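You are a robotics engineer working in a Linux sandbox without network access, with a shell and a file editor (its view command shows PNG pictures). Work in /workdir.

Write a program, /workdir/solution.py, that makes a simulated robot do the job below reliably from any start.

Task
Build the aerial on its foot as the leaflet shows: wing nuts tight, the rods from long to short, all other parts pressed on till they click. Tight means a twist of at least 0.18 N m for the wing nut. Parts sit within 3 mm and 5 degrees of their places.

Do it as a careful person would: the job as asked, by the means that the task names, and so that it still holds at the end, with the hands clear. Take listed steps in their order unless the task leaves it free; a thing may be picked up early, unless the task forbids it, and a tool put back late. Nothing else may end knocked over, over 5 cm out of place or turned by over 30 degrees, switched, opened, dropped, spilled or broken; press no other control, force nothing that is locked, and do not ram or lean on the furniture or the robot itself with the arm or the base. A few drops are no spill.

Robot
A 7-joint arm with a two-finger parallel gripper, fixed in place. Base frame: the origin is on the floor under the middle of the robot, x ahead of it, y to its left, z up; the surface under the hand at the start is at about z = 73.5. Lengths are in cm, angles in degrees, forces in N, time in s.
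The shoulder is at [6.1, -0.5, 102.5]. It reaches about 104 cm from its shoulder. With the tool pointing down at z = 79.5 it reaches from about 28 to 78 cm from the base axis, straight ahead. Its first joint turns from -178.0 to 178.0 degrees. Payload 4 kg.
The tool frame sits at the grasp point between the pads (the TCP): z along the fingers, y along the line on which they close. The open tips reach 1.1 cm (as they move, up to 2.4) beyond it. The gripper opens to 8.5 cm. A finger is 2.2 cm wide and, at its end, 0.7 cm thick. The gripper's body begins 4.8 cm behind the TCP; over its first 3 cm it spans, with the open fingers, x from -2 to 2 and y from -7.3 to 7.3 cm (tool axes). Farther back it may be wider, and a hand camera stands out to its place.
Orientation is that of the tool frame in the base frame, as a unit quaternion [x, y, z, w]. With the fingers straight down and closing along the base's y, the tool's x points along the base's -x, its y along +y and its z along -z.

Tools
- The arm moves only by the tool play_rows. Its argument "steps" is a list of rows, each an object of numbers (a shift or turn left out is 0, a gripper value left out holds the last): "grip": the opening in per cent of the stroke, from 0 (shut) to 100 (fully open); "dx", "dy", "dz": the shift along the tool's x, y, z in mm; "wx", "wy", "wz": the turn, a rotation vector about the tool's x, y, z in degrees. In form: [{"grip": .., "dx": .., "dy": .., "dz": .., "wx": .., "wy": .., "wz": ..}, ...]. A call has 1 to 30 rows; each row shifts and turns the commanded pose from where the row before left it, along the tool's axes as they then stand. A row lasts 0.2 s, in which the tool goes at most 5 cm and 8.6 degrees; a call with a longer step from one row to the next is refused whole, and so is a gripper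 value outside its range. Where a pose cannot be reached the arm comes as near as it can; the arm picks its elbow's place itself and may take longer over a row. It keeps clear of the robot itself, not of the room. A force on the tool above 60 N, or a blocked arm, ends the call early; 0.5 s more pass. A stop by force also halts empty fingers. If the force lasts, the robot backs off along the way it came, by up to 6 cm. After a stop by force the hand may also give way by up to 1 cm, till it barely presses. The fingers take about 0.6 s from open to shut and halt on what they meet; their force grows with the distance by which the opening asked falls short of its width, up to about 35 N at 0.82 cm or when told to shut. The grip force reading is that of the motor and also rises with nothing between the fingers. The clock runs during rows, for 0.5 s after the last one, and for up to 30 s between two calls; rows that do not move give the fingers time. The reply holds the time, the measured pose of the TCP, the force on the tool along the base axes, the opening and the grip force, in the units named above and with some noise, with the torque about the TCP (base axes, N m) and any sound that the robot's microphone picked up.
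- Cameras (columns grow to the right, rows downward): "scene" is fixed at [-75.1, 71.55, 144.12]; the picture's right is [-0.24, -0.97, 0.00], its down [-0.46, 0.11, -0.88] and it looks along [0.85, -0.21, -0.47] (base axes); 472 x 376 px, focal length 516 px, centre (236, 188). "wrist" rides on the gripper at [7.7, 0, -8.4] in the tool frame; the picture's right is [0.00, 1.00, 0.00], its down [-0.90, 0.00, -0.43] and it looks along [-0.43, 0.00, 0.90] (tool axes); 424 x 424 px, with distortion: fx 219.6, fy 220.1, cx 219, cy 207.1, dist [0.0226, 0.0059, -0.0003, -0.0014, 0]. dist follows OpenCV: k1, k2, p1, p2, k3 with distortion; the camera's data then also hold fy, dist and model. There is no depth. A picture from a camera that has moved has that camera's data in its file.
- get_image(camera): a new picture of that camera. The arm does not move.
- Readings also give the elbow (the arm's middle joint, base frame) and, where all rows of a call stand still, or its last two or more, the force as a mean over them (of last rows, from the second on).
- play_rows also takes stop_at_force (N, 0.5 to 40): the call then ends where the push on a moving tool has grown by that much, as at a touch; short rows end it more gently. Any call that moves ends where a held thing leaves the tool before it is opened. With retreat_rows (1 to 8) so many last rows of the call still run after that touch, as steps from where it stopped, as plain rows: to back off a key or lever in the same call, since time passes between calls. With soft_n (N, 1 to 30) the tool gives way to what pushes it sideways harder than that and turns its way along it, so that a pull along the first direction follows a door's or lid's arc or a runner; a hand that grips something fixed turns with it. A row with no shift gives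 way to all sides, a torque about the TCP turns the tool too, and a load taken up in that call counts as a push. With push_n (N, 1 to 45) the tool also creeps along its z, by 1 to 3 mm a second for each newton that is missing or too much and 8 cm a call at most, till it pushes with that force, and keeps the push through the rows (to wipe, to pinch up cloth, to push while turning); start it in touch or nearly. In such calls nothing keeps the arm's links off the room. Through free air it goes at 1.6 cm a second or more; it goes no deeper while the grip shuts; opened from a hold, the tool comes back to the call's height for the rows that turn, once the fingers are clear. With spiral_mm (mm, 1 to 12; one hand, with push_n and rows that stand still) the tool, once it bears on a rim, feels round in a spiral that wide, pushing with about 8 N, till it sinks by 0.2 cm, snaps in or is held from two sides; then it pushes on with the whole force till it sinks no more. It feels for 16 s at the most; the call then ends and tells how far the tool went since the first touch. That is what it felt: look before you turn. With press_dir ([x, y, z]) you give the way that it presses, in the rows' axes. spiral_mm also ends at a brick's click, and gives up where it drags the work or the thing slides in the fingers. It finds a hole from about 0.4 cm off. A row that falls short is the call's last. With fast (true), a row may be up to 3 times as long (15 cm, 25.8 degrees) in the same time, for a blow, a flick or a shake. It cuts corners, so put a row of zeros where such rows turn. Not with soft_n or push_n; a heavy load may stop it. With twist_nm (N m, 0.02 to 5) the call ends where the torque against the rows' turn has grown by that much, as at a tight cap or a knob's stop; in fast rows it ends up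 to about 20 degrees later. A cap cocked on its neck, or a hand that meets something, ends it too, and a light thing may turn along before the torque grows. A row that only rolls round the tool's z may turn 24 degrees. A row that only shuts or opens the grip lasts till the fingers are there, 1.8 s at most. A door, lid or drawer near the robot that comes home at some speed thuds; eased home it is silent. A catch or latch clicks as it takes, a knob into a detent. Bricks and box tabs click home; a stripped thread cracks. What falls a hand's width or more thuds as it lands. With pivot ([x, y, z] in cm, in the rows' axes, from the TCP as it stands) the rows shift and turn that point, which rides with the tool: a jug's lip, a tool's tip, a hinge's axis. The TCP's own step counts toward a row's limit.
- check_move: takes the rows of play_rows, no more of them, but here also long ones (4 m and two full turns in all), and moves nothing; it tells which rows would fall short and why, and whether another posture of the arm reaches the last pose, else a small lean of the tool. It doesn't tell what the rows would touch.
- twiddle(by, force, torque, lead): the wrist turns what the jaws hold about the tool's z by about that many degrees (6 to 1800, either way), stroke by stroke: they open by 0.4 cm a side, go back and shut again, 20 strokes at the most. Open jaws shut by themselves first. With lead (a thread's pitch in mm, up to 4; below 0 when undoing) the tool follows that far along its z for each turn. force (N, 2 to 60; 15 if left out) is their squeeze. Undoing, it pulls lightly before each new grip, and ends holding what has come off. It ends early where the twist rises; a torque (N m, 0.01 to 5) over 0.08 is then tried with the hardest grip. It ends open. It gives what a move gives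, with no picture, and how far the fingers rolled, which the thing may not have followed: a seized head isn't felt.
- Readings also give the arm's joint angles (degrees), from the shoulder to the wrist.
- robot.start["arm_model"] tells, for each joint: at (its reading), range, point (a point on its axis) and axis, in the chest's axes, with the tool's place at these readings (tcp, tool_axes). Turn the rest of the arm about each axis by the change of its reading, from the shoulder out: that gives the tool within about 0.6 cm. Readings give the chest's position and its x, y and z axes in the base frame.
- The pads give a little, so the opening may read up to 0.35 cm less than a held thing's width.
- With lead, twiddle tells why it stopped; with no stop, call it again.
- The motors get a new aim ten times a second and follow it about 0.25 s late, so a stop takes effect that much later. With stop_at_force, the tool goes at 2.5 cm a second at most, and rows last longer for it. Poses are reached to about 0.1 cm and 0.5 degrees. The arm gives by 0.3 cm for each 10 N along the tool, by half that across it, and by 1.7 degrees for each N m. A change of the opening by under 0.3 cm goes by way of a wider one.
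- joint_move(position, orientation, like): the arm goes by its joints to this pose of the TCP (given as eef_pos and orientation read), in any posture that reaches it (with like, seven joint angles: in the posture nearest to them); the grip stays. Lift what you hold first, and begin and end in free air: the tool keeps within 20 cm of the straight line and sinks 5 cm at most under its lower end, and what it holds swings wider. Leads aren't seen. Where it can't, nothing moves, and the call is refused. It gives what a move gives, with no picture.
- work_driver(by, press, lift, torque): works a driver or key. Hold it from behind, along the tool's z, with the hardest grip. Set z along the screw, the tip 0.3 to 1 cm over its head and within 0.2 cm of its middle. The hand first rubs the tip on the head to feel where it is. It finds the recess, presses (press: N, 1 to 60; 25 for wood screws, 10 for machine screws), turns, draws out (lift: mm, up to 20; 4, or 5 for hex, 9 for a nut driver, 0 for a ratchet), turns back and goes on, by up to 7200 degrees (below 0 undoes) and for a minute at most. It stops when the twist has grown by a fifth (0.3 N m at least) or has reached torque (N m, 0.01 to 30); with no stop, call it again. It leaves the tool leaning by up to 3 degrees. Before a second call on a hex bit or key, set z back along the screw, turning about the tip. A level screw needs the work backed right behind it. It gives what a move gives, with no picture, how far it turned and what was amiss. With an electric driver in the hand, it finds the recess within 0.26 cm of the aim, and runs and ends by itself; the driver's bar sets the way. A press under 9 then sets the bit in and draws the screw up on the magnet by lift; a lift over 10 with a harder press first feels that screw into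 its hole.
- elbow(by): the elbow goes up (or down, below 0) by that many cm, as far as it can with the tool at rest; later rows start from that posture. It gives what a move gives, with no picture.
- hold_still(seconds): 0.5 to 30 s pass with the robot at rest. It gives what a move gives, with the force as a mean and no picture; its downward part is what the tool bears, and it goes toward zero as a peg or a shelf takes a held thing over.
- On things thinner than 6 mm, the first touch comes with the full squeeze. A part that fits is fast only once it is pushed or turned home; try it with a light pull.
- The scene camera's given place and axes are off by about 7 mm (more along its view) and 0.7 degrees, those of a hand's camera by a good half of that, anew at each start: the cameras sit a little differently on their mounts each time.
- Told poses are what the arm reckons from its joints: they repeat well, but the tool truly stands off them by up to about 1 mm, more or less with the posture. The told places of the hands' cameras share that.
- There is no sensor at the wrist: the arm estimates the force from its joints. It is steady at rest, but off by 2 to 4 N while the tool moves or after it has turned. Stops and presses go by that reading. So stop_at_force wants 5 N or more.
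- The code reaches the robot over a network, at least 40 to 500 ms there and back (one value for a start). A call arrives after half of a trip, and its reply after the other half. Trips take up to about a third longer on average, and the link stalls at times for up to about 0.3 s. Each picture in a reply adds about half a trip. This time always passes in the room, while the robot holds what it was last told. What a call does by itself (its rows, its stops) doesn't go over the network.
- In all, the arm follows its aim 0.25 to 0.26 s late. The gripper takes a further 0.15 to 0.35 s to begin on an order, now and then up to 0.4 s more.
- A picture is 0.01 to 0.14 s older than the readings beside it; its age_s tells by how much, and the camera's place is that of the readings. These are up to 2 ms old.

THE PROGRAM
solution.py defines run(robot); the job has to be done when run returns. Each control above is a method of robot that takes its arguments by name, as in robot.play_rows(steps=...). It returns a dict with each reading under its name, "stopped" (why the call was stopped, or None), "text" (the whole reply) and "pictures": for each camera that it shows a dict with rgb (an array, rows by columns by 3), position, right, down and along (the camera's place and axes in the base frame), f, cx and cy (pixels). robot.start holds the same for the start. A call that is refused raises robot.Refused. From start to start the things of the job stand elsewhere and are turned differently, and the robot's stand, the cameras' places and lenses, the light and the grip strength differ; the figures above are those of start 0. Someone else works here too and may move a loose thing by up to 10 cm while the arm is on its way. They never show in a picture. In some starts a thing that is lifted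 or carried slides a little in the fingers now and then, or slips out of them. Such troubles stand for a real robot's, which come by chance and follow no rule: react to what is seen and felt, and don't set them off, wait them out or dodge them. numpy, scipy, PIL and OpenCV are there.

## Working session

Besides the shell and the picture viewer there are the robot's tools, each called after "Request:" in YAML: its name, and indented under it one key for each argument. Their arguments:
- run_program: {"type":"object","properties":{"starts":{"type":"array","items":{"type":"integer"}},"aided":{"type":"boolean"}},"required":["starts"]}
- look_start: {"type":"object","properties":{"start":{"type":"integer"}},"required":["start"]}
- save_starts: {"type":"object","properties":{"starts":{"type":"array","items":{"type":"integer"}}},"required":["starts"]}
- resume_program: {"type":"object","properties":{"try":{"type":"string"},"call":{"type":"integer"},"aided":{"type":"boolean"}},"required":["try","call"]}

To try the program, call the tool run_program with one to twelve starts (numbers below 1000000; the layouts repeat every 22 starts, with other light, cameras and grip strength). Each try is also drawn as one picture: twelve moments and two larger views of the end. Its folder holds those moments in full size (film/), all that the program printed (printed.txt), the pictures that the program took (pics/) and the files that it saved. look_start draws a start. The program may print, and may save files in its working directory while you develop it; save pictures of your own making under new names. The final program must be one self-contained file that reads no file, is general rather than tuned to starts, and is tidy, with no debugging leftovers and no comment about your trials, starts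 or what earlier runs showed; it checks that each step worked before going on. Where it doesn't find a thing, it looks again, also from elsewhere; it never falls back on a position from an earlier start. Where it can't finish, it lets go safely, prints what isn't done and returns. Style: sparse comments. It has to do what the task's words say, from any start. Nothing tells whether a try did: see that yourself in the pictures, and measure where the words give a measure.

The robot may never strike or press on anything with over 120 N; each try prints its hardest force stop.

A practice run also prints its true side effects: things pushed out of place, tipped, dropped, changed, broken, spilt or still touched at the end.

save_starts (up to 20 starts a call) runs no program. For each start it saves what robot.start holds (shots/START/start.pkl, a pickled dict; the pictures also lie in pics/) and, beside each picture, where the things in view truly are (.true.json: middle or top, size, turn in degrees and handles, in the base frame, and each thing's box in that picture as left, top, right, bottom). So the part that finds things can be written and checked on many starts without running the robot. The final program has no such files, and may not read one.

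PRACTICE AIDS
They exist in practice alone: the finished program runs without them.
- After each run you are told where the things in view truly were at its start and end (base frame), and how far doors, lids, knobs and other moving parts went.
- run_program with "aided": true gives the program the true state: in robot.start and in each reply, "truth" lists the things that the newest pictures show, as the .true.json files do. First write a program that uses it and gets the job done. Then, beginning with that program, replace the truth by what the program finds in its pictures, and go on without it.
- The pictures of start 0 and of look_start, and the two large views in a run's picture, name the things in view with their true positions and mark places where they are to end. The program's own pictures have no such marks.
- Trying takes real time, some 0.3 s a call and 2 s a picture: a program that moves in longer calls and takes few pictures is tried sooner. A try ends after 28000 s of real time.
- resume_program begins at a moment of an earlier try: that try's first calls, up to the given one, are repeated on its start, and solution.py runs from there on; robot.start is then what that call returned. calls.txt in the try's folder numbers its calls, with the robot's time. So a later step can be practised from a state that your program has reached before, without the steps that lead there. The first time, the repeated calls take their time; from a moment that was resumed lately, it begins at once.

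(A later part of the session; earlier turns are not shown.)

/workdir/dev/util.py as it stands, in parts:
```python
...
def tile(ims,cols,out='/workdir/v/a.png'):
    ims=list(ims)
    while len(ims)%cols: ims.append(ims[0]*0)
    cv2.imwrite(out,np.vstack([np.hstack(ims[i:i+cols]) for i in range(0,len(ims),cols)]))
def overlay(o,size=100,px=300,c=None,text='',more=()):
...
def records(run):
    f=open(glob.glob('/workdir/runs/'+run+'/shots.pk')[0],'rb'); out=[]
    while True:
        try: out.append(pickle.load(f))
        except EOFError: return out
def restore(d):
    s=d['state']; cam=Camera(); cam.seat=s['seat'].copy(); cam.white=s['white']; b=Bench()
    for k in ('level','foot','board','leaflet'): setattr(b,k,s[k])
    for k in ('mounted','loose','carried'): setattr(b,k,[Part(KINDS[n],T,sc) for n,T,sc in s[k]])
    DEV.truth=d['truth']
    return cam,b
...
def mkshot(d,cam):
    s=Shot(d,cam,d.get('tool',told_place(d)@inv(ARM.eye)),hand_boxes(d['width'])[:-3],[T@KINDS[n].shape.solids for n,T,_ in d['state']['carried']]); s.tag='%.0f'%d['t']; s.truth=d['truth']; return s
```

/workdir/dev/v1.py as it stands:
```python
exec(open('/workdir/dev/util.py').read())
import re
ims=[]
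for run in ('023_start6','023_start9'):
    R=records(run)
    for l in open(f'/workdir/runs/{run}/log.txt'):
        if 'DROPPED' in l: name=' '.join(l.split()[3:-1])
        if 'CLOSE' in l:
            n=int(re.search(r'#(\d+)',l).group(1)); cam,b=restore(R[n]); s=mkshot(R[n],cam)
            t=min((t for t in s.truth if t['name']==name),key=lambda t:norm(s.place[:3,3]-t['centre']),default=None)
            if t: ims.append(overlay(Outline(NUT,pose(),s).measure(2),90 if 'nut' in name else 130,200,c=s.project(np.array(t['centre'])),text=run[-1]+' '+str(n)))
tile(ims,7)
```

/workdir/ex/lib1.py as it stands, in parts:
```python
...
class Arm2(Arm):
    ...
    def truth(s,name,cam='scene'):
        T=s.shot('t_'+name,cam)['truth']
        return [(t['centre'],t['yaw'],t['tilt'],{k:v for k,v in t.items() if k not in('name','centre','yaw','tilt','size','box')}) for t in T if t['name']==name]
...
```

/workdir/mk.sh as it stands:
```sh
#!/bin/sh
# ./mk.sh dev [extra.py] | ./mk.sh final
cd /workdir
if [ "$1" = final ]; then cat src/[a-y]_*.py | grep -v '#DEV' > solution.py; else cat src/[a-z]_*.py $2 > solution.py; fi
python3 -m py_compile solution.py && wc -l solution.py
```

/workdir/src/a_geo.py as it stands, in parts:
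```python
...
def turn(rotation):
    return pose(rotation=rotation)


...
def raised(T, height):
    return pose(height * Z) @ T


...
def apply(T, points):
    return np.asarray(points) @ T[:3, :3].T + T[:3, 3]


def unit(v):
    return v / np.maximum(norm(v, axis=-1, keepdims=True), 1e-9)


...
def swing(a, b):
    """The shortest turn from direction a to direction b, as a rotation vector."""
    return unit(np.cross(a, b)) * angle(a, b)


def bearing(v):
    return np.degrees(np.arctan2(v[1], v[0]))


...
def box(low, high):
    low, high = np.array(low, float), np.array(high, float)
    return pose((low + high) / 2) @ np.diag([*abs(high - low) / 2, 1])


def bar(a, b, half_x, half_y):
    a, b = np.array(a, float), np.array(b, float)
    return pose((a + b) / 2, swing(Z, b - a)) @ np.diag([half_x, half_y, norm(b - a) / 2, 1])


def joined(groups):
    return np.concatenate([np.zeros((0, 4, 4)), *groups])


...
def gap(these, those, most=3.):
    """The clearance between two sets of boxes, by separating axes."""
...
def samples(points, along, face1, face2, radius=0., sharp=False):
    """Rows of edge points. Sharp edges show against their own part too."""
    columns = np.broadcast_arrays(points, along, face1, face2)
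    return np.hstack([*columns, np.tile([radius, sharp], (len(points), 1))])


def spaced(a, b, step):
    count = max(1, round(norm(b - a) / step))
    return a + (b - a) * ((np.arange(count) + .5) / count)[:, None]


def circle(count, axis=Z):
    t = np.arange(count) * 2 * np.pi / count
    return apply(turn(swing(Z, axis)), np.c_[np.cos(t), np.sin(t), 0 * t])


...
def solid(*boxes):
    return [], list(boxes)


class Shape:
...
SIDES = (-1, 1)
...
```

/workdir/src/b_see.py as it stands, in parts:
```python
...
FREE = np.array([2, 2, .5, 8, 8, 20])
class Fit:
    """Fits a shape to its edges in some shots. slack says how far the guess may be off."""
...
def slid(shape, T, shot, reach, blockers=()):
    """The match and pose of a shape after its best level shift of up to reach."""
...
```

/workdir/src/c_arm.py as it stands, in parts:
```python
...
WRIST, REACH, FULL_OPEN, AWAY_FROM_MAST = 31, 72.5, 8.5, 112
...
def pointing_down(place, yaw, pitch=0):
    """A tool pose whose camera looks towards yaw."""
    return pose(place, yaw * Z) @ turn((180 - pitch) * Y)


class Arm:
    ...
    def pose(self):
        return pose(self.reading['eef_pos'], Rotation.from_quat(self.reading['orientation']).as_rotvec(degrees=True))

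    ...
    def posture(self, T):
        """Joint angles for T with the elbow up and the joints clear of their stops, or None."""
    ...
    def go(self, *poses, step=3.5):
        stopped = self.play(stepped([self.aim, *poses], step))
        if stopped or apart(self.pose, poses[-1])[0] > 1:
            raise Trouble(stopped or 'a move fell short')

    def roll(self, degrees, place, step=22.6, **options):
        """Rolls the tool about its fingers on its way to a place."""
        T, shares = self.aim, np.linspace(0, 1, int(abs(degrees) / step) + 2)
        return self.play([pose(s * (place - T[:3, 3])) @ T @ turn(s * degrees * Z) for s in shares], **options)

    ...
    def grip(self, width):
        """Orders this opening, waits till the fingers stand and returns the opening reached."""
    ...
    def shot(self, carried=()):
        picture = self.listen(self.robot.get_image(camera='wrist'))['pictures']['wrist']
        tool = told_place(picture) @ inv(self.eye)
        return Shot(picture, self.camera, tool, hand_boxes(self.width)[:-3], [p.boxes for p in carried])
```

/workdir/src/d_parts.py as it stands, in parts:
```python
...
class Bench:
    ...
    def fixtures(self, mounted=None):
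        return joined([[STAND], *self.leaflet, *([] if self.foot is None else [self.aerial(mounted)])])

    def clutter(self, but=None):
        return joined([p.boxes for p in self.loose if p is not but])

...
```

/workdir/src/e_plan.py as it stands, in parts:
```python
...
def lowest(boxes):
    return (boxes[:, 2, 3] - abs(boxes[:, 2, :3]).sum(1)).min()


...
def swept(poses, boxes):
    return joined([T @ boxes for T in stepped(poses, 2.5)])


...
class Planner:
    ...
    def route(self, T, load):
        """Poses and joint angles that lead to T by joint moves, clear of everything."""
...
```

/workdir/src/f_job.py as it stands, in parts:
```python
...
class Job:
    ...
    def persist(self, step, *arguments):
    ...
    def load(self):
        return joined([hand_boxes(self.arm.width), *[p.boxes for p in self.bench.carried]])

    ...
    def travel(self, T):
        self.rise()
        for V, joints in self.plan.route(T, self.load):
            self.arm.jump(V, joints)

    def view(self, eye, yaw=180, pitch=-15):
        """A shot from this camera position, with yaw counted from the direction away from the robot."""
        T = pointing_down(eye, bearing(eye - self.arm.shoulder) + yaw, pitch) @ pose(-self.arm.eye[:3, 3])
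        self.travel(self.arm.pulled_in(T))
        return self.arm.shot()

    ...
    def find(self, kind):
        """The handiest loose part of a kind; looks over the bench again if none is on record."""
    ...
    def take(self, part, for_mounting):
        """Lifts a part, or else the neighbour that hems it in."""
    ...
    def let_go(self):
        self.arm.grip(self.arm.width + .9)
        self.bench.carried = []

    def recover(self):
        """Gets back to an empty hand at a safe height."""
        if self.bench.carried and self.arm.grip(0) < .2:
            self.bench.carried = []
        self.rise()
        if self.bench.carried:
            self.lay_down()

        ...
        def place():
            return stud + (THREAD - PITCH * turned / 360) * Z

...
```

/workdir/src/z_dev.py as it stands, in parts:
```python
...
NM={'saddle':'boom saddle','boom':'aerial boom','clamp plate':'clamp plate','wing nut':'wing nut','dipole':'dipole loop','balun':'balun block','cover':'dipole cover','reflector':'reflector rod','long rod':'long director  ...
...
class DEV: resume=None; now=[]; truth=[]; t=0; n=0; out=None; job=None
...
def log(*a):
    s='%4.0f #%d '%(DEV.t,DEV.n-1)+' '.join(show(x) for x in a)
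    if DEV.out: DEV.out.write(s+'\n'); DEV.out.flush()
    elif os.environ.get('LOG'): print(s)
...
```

View /workdir/v/a.png

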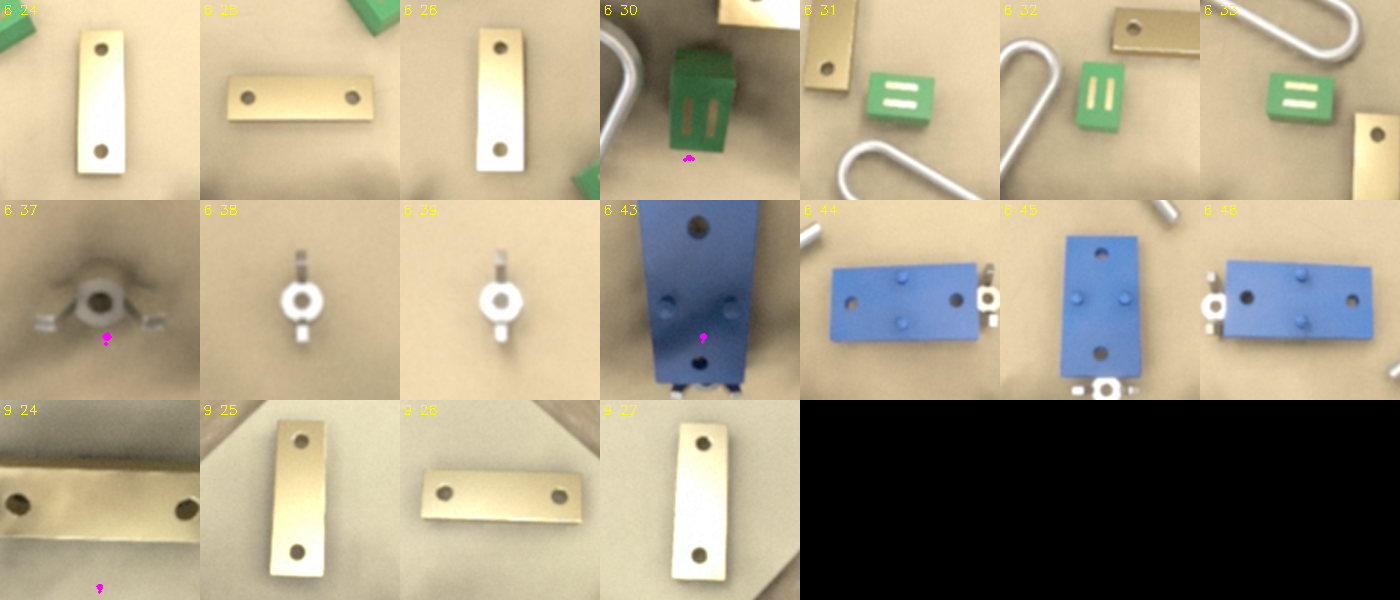

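```bash
cd /workdir && cat > ex/x6.py <<'E'
def closeups(self,c,yaws=(0,90,180,270)):
    arm=self.arm; arm.grip(FULL_OPEN); head=bearing(c-arm.shoulder)
    for yaw,pitch in [(180,-5)]+[(y,35) for y in yaws]:
        T=pointing_down(c,head+yaw,pitch); ray=unit(np.array([-.25,0,1.]))
        T=T@pose(-arm.eye[:3,3]-10*ray); T=raised(T,max(0,self.bench.level+2.8-lowest(T@self.load)))
        A=raised(T,12)
        try:
            if gap(swept([A,T],self.load),self.bench.fixtures())<1 or arm.posture(T) is None: continue
            self.travel(A); arm.go(T); arm.shot(); log('CLOSE',c); arm.go(A)
        except Trouble as e: log('skip',e)
def build(self):
    arm,b=self.arm,self.bench
    self.persist(self.get_bearings); self.persist(self.survey)
    for kind,pitch in ((nut,85),(cover,115),(nut,100),(balun,100),(saddle,115)):
     for attempt in range(2):
      try:
        self.recover(); self.take(self.find(kind),False)
        things=joined([b.fixtures(),b.clutter()]); D=None
        spots=apply(b.board,[(u,v,1) for u in np.linspace(-.8,.8,17) for v in (-.6,-.3,0,.3)])
        for c,yaw,s in itertools.product(sorted(spots,key=lambda s:-gap(box(s,s+(.1,.1,12))[None],things,15.)),range(0,360,30),SIDES):
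            T=pointing_down(c,yaw,s*pitch); T=raised(T,b.level+3.5-lowest(T@self.load[:-1]) if s<0 else b.level+3.5-lowest(T@self.load)); A=raised(T,11)
            if gap(swept([A,T],self.load),b.fixtures())>2 and arm.posture(T) is not None and arm.posture(A) is not None:
                try: self.plan.route(A,self.load)
                except Trouble: continue
                D=T; break
        self.travel(A); arm.go(D); self.let_go(); arm.go(A)
        self.view(c+24*Z); t=min((t for t in DEV.truth[:15] if t['name']==NM[kind.name]),key=lambda t:norm(c-t['centre'])); log('DROPPED',t['name'],t['tilt'])
        closeups(self,np.array(t['centre'])); b.leaflet.append([box(np.array(t['centre'])-(1,1,1),np.array(t['centre'])+(1,1,0))]); break
      except Trouble as e: log('TROUBLE',e)
Job.build=build
E
./mk.sh dev ex/x6.py
```

```text
1850 solution.py
```

Request:
run_program:
  starts: [6,9]
  aided: true

```text
start 6: the program ran to its end; ended at 447 s after 238 calls; force stops 0; side effects: ae lid on the floor; picture: runs/024_start6/film.png
truly, at the start (base frame, cm): aerial foot middle [42.9, 40.1, 80.0], turned -45.0 degrees; boom saddle middle [31.6, 47.9, 75.3], turned -45.0 degrees; aerial boom middle [32.9, 30.3, 75.3], turned -45.0 degrees; clamp plate middle [52.5, 48.7, 75.0], turned 65.0 degrees; wing nut middle [20.8, 48.7, 75.5], turned 84.0 degrees; wing nut middle [61.8, 40.8, 75.5], turned 6.0 degrees; reflector rod middle [10.6, 73.0, 74.6], turned 155.0 degrees; dipole loop middle [12.8, 57.1, 75.8], turned -45.0 degrees; balun block middle [32.4, 67.5, 75.6], turned -165.0 degrees; dipole cover middle [37.6, 57.3, 75.3], turned 34.0 degrees; long director rod middle [67.1, 11.7, 75.7], turned -45.0 degrees; long director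 rod middle [63.7, 23.6, 75.7], turned -45.0 degrees; medium director rod middle [56.9, 21.9, 75.7], turned -45.0 degrees; medium director rod middle [68.8, 18.5, 75.7], turned -45.0 degrees; short director rod middle [73.9, 13.4, 75.7], turned -45.0 degrees; short director rod middle [80.3, 7.4, 74.6], turned -175.0 degrees
truly, at the end (base frame, cm): aerial foot middle [42.9, 40.1, 80.0], turned -45.0 degrees; boom saddle middle [12.9, 50.7, 75.3], turned 132.0 degrees; aerial boom middle [32.9, 30.3, 75.3], turned -45.0 degrees; clamp plate middle [52.5, 48.7, 75.0], turned 65.0 degrees; wing nut middle [57.2, 2.3, 75.2], turned -94.0 degrees; wing nut middle [51.8, 28.2, 75.5], turned 66.0 degrees; reflector rod middle [10.6, 73.0, 74.6], turned 155.0 degrees; dipole loop middle [12.6, 57.2, 75.8], turned -42.0 degrees; balun block middle [30.5, 52.9, 75.6], turned -89.0 degrees; dipole cover middle [35.3, -21.1, 0.7], turned 41.0 degrees; long director rod middle [67.1, 11.7, 75.7], turned -45.0 degrees; long director rod middle [63.7, 23.6, 75.7], turned -45.0 degrees; medium director rod middle [56.9, 21.9, 75.7], turned -45.0 degrees; medium director rod middle [68.8, 18.5, 75.7], turned -45.0 degrees; short director rod middle [73.9, 13.4, 75.7], turned -45.0 degrees; short director rod middle [80.3, 7.4, 74.6], turned -175.0 degrees
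Not mounted: saddle, boom, clamp plate, wing nut, wing nut, dipole, reflector, balun, cover, long rod, long rod, medium rod, medium rod, short rod, short rod.
Wing nuts tight: 0 of 2. Clicks missing: 0.

start 9: the program ran to its end; ended at 406 s after 196 calls; force stops 0; side effects: none; picture: runs/024_start9/film.png
truly, at the start (base frame, cm): aerial foot middle [46.4, 36.6, 80.0], turned -45.0 degrees; boom saddle middle [35.1, 44.3, 75.3], turned -45.0 degrees; aerial boom middle [36.5, 26.7, 75.3], turned -45.0 degrees; clamp plate middle [57.3, 43.2, 75.0], turned -149.0 degrees; wing nut middle [65.3, 38.1, 75.5], turned -39.0 degrees; reflector rod middle [15.5, 66.3, 75.7], turned 129.0 degrees; dipole loop middle [19.9, 62.1, 75.8], turned -49.0 degrees; balun block middle [29.3, 50.6, 75.6], turned -7.0 degrees; dipole cover middle [34.3, 62.3, 75.3], turned 169.0 degrees; long director rod middle [70.8, 25.1, 75.7], turned 43.0 degrees; long director rod middle [81.5, 4.4, 74.6], turned -64.0 degrees; medium director rod middle [60.5, 18.3, 75.7], turned -45.0 degrees; medium director rod middle [73.6, 27.8, 75.7], turned -132.0 degrees; short director rod middle [77.4, 9.9, 75.7], turned -45.0 degrees; short director rod middle [65.5, 13.2, 75.7], turned -45.0 degrees; beige work board middle [44.0, 34.1, 74.0], turned -45.0 degrees
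truly, at the end (base frame, cm): aerial foot middle [46.4, 36.6, 80.0], turned -45.0 degrees; boom saddle middle [21.3, 53.1, 75.3], turned 90.0 degrees; aerial boom middle [36.5, 26.7, 75.3], turned -45.0 degrees; clamp plate middle [57.3, 43.2, 75.0], turned -149.0 degrees; wing nut middle [43.8, 28.0, 75.2], turned -54.0 degrees; reflector rod middle [15.5, 66.3, 75.7], turned 129.0 degrees; dipole loop middle [19.9, 62.1, 75.8], turned -49.0 degrees; balun block middle [21.5, 48.8, 75.6], turned 13.0 degrees; dipole cover middle [59.2, 1.0, 75.3], turned -60.0 degrees; long director rod middle [70.8, 25.1, 75.7], turned 43.0 degrees; long director rod middle [81.5, 4.4, 74.6], turned -64.0 degrees; medium director rod middle [60.5, 18.3, 75.7], turned -45.0 degrees; medium director rod middle [73.6, 27.8, 75.7], turned -132.0 degrees; short director rod middle [77.4, 9.9, 75.7], turned -45.0 degrees; short director rod middle [65.5, 13.2, 75.7], turned -45.0 degrees; beige work board middle [44.0, 34.1, 74.0], turned -45.0 degrees
Not mounted: saddle, boom, clamp plate, wing nut, wing nut, dipole, reflector, balun, cover, long rod, long rod, medium rod, medium rod, short rod, short rod.
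Wing nuts tight: 0 of 2. Clicks missing: 0.
```

```bash
cd /workdir && grep -h -E "DROPPED|TROUBLE|skip|refused|Error" runs/024_*/log.txt | cut -c1-110; sed -i 's/023_/024_/g' dev/v1.py; python3 dev/v1.py
```

```text
 107 #18 DROPPED wing nut 96
 171 #25 refused [53 42 8.00 95 56 98 41] [73 55 15 129 113 105 -9.05]
 188 #26 DROPPED dipole cover 0
 250 #33 DROPPED wing nut 0
 283 #36 skip the arm finds no free way
 310 #39 refused [83 59 -.50 63 40 90 38] [102 61 .00 86 86 105 34]
 323 #40 DROPPED balun block 0
 388 #46 refused [84 52 4.70 78 45 87 11] [110 65 15 78 87 107 41]
 402 #47 DROPPED boom saddle 0
 118 #17 DROPPED wing nut 118
 179 #24 refused [65 62 -1.50 28 1.50 90 13] [-34 56 -15 128 -121 107 11]
 204 #25 DROPPED dipole cover 180
 239 #28 skip the arm finds no free way
 291 #32 DROPPED wing nut 96
 314 #35 TROUBLE the fingers missed the balun
 317 #36 TROUBLE the balun is not where it was seen
 339 #38 refused [77 50 4.50 84 -44 -20 -77] [100 62 15 88 -86 -101 -148]
 357 #39 DROPPED boom saddle 0
 394 #42 skip the arm finds no free way
```

View /workdir/v/a.png

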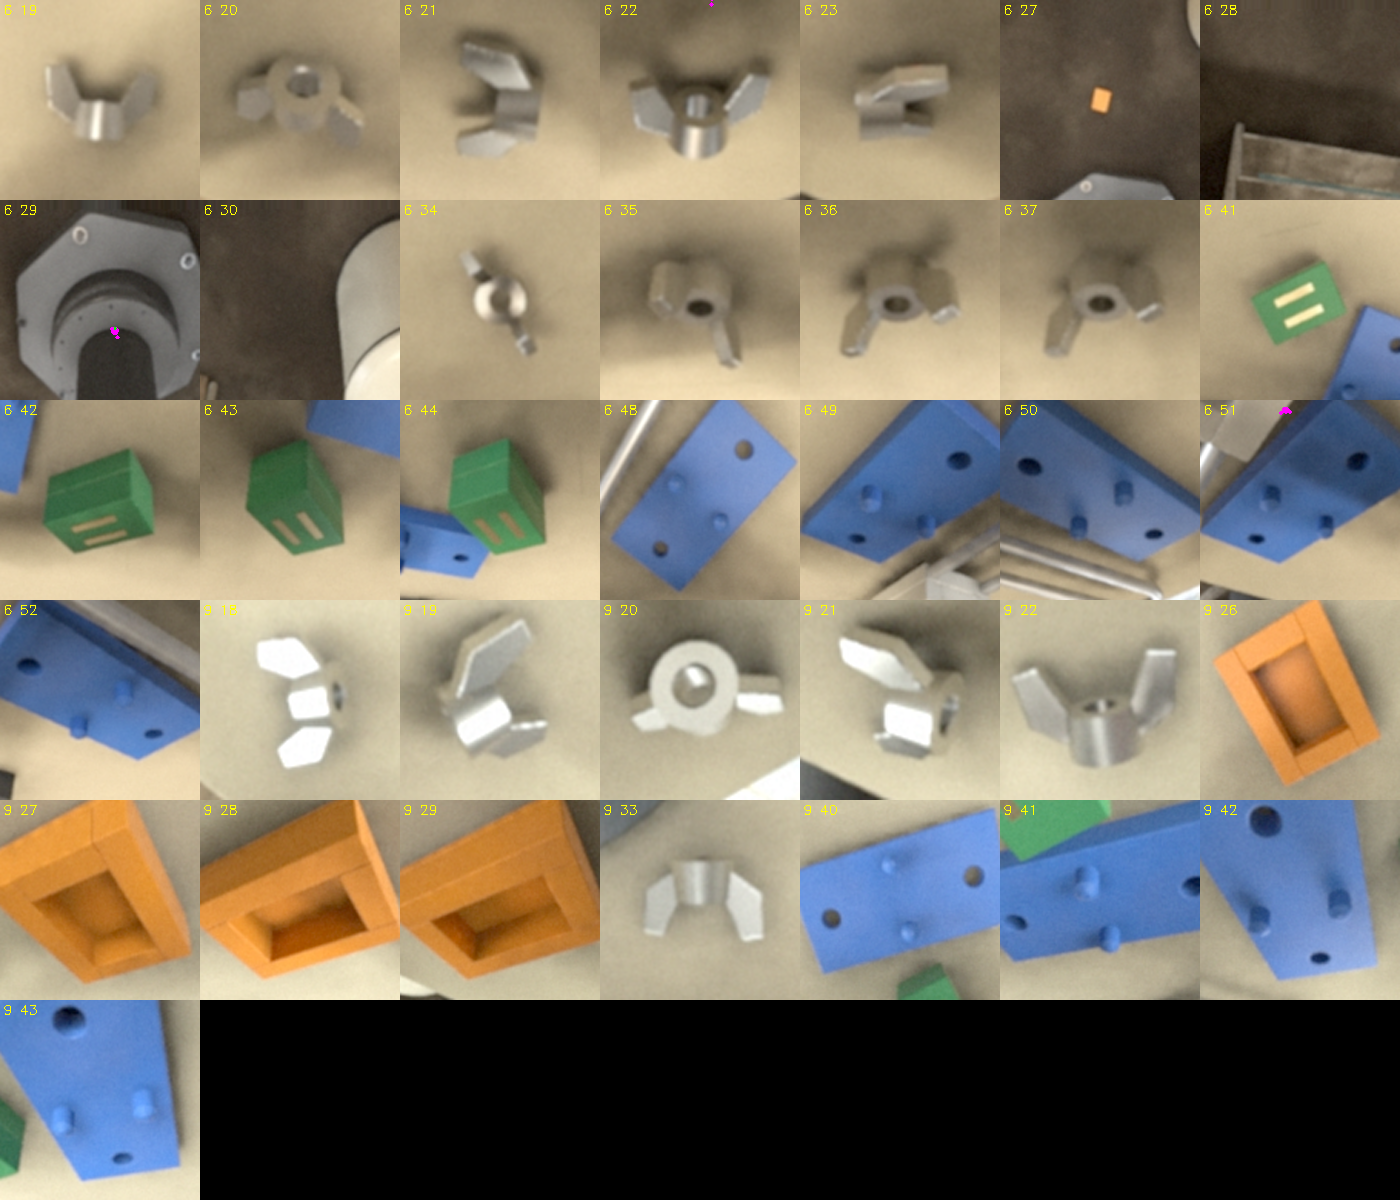

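```bash
cd /workdir && cat > dev/n4.py <<'E'
exec(open('/workdir/dev/util.py').read())
def outline(c, face, step=.4):
    c=np.array(c,float)
    return [samples(spaced(a, b, step), unit(b - a), face, face, 0, True) for a, b in zip(c, np.roll(c,-1,0))], []
def prism(c,half,step=.2):
    c=np.array([(x,0,z) for x,z in c]); E=[]
    for a,b in zip(c,c[1:]):
        out=unit(np.cross(b-a,Y)); out*=np.sign(out@(a-c.mean(0)))
        E+=[samples(spaced(a,b,step)+s*half*Y,unit(b-a),out,s*Y) for s in SIDES]
    return E,[]
def cone(r0,r1,h):
    E=[]
    for t in np.linspace(.1,.9,5): E+=[samples([t*h*Z],Z,0,0,s*(r0+t*(r1-r0))) for s in SIDES]
    for r,z,f in ((r0,0,-Z),(r1,h,Z)):
        o=circle(16); E.append(samples(z*Z+r*o,np.cross(Z,o),f,o,0,False))
    return E,[]
def mk(r0,r1,h,z0,x1,z1,x2,z2,x3,t):
    return Shape(solid(*[turn(a*Z)@box((-.44,-.44,0),(.44,.44,h)) for a in (0,45)]),cone(r0,r1,h),
      *[prism([(s*r0*.96,z0),(s*x1,z1),(s*x2,z2),(s*x3,z2),(s*r1,h)],t) for s in SIDES],
      solid(*[bar((s*.85,0,.65),(s*1.3,0,1.6),.2,t) for s in SIDES]))
x=np.array([.75,.65,.95,.25,1.42,.85,1.48,1.78,1.07,.15]); sets=[]
for run,ns,ups in (('024_start6',range(19,24),[(.27,.96,-.1),(-.27,.96,-.1)]),('024_start9',range(18,23),[(0,.88,-.47)]),('024_start6',range(34,38),[Z]),('024_start9',[33],[(.27,.96,-.1),(-.27,.96,-.1)])):
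    R=records(run); cam,b=restore(R[ns[0]]); S=[mkshot(R[n],cam) for n in ns]; sh=mk(*x)
    t=min((t for t in S[0].truth if t['name']=='wing nut'),key=lambda t:norm(S[0].place[:3,3]-t['centre']))
    G=[slid(sh,pose(t['centre'],a*Z)@turn(swing(np.array(u),Z))@pose(-.9*Z),S[0],.4) for a in range(0,360,10) for u in ups]
    f=max((Fit(sh,g[1],S,FREE,reaches=(6,4,3,2,2)) for g in sorted(G,key=first)[-4:]),key=lambda f:f.score); sets.append([S,f.pose])
def ev(x): return np.mean([np.hstack([o.support for o in Fit(mk(*x),T,S,FREE,reaches=(3,2)).lines]).mean() for S,T in sets])
best=ev(x); print(best)
for st in (.08,.04,.02):
  for i in range(len(x)):
    for s in (-1,1):
        while True:
            y=x.copy(); y[i]+=s*st; e=ev(y)
            if e>best+.002: x,best=y,e
            else: break
print(x,best); ims=[]
for S,T in sets:
    f=Fit(mk(*x),T,S,FREE); print(f.pose[2,:3],f.score); ims+=[overlay(o,90,270) for o in f.lines]
tile(ims,5)
E
python3 dev/n4.py
```

```text
0.43316032355555917
[0.75 0.61 0.91 0.21 1.42 0.69 1.48 1.74 0.99 0.15] 0.48106656143783133
[ 0.238  0.964 -0.116] 0.3125773549730661
[ 0.002  0.898 -0.439] 0.27350204369455344
[0.017 0.023 1.   ] 0.38857315129618053
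[ 0.221  0.975 -0.026] 0.4866579619207687
```

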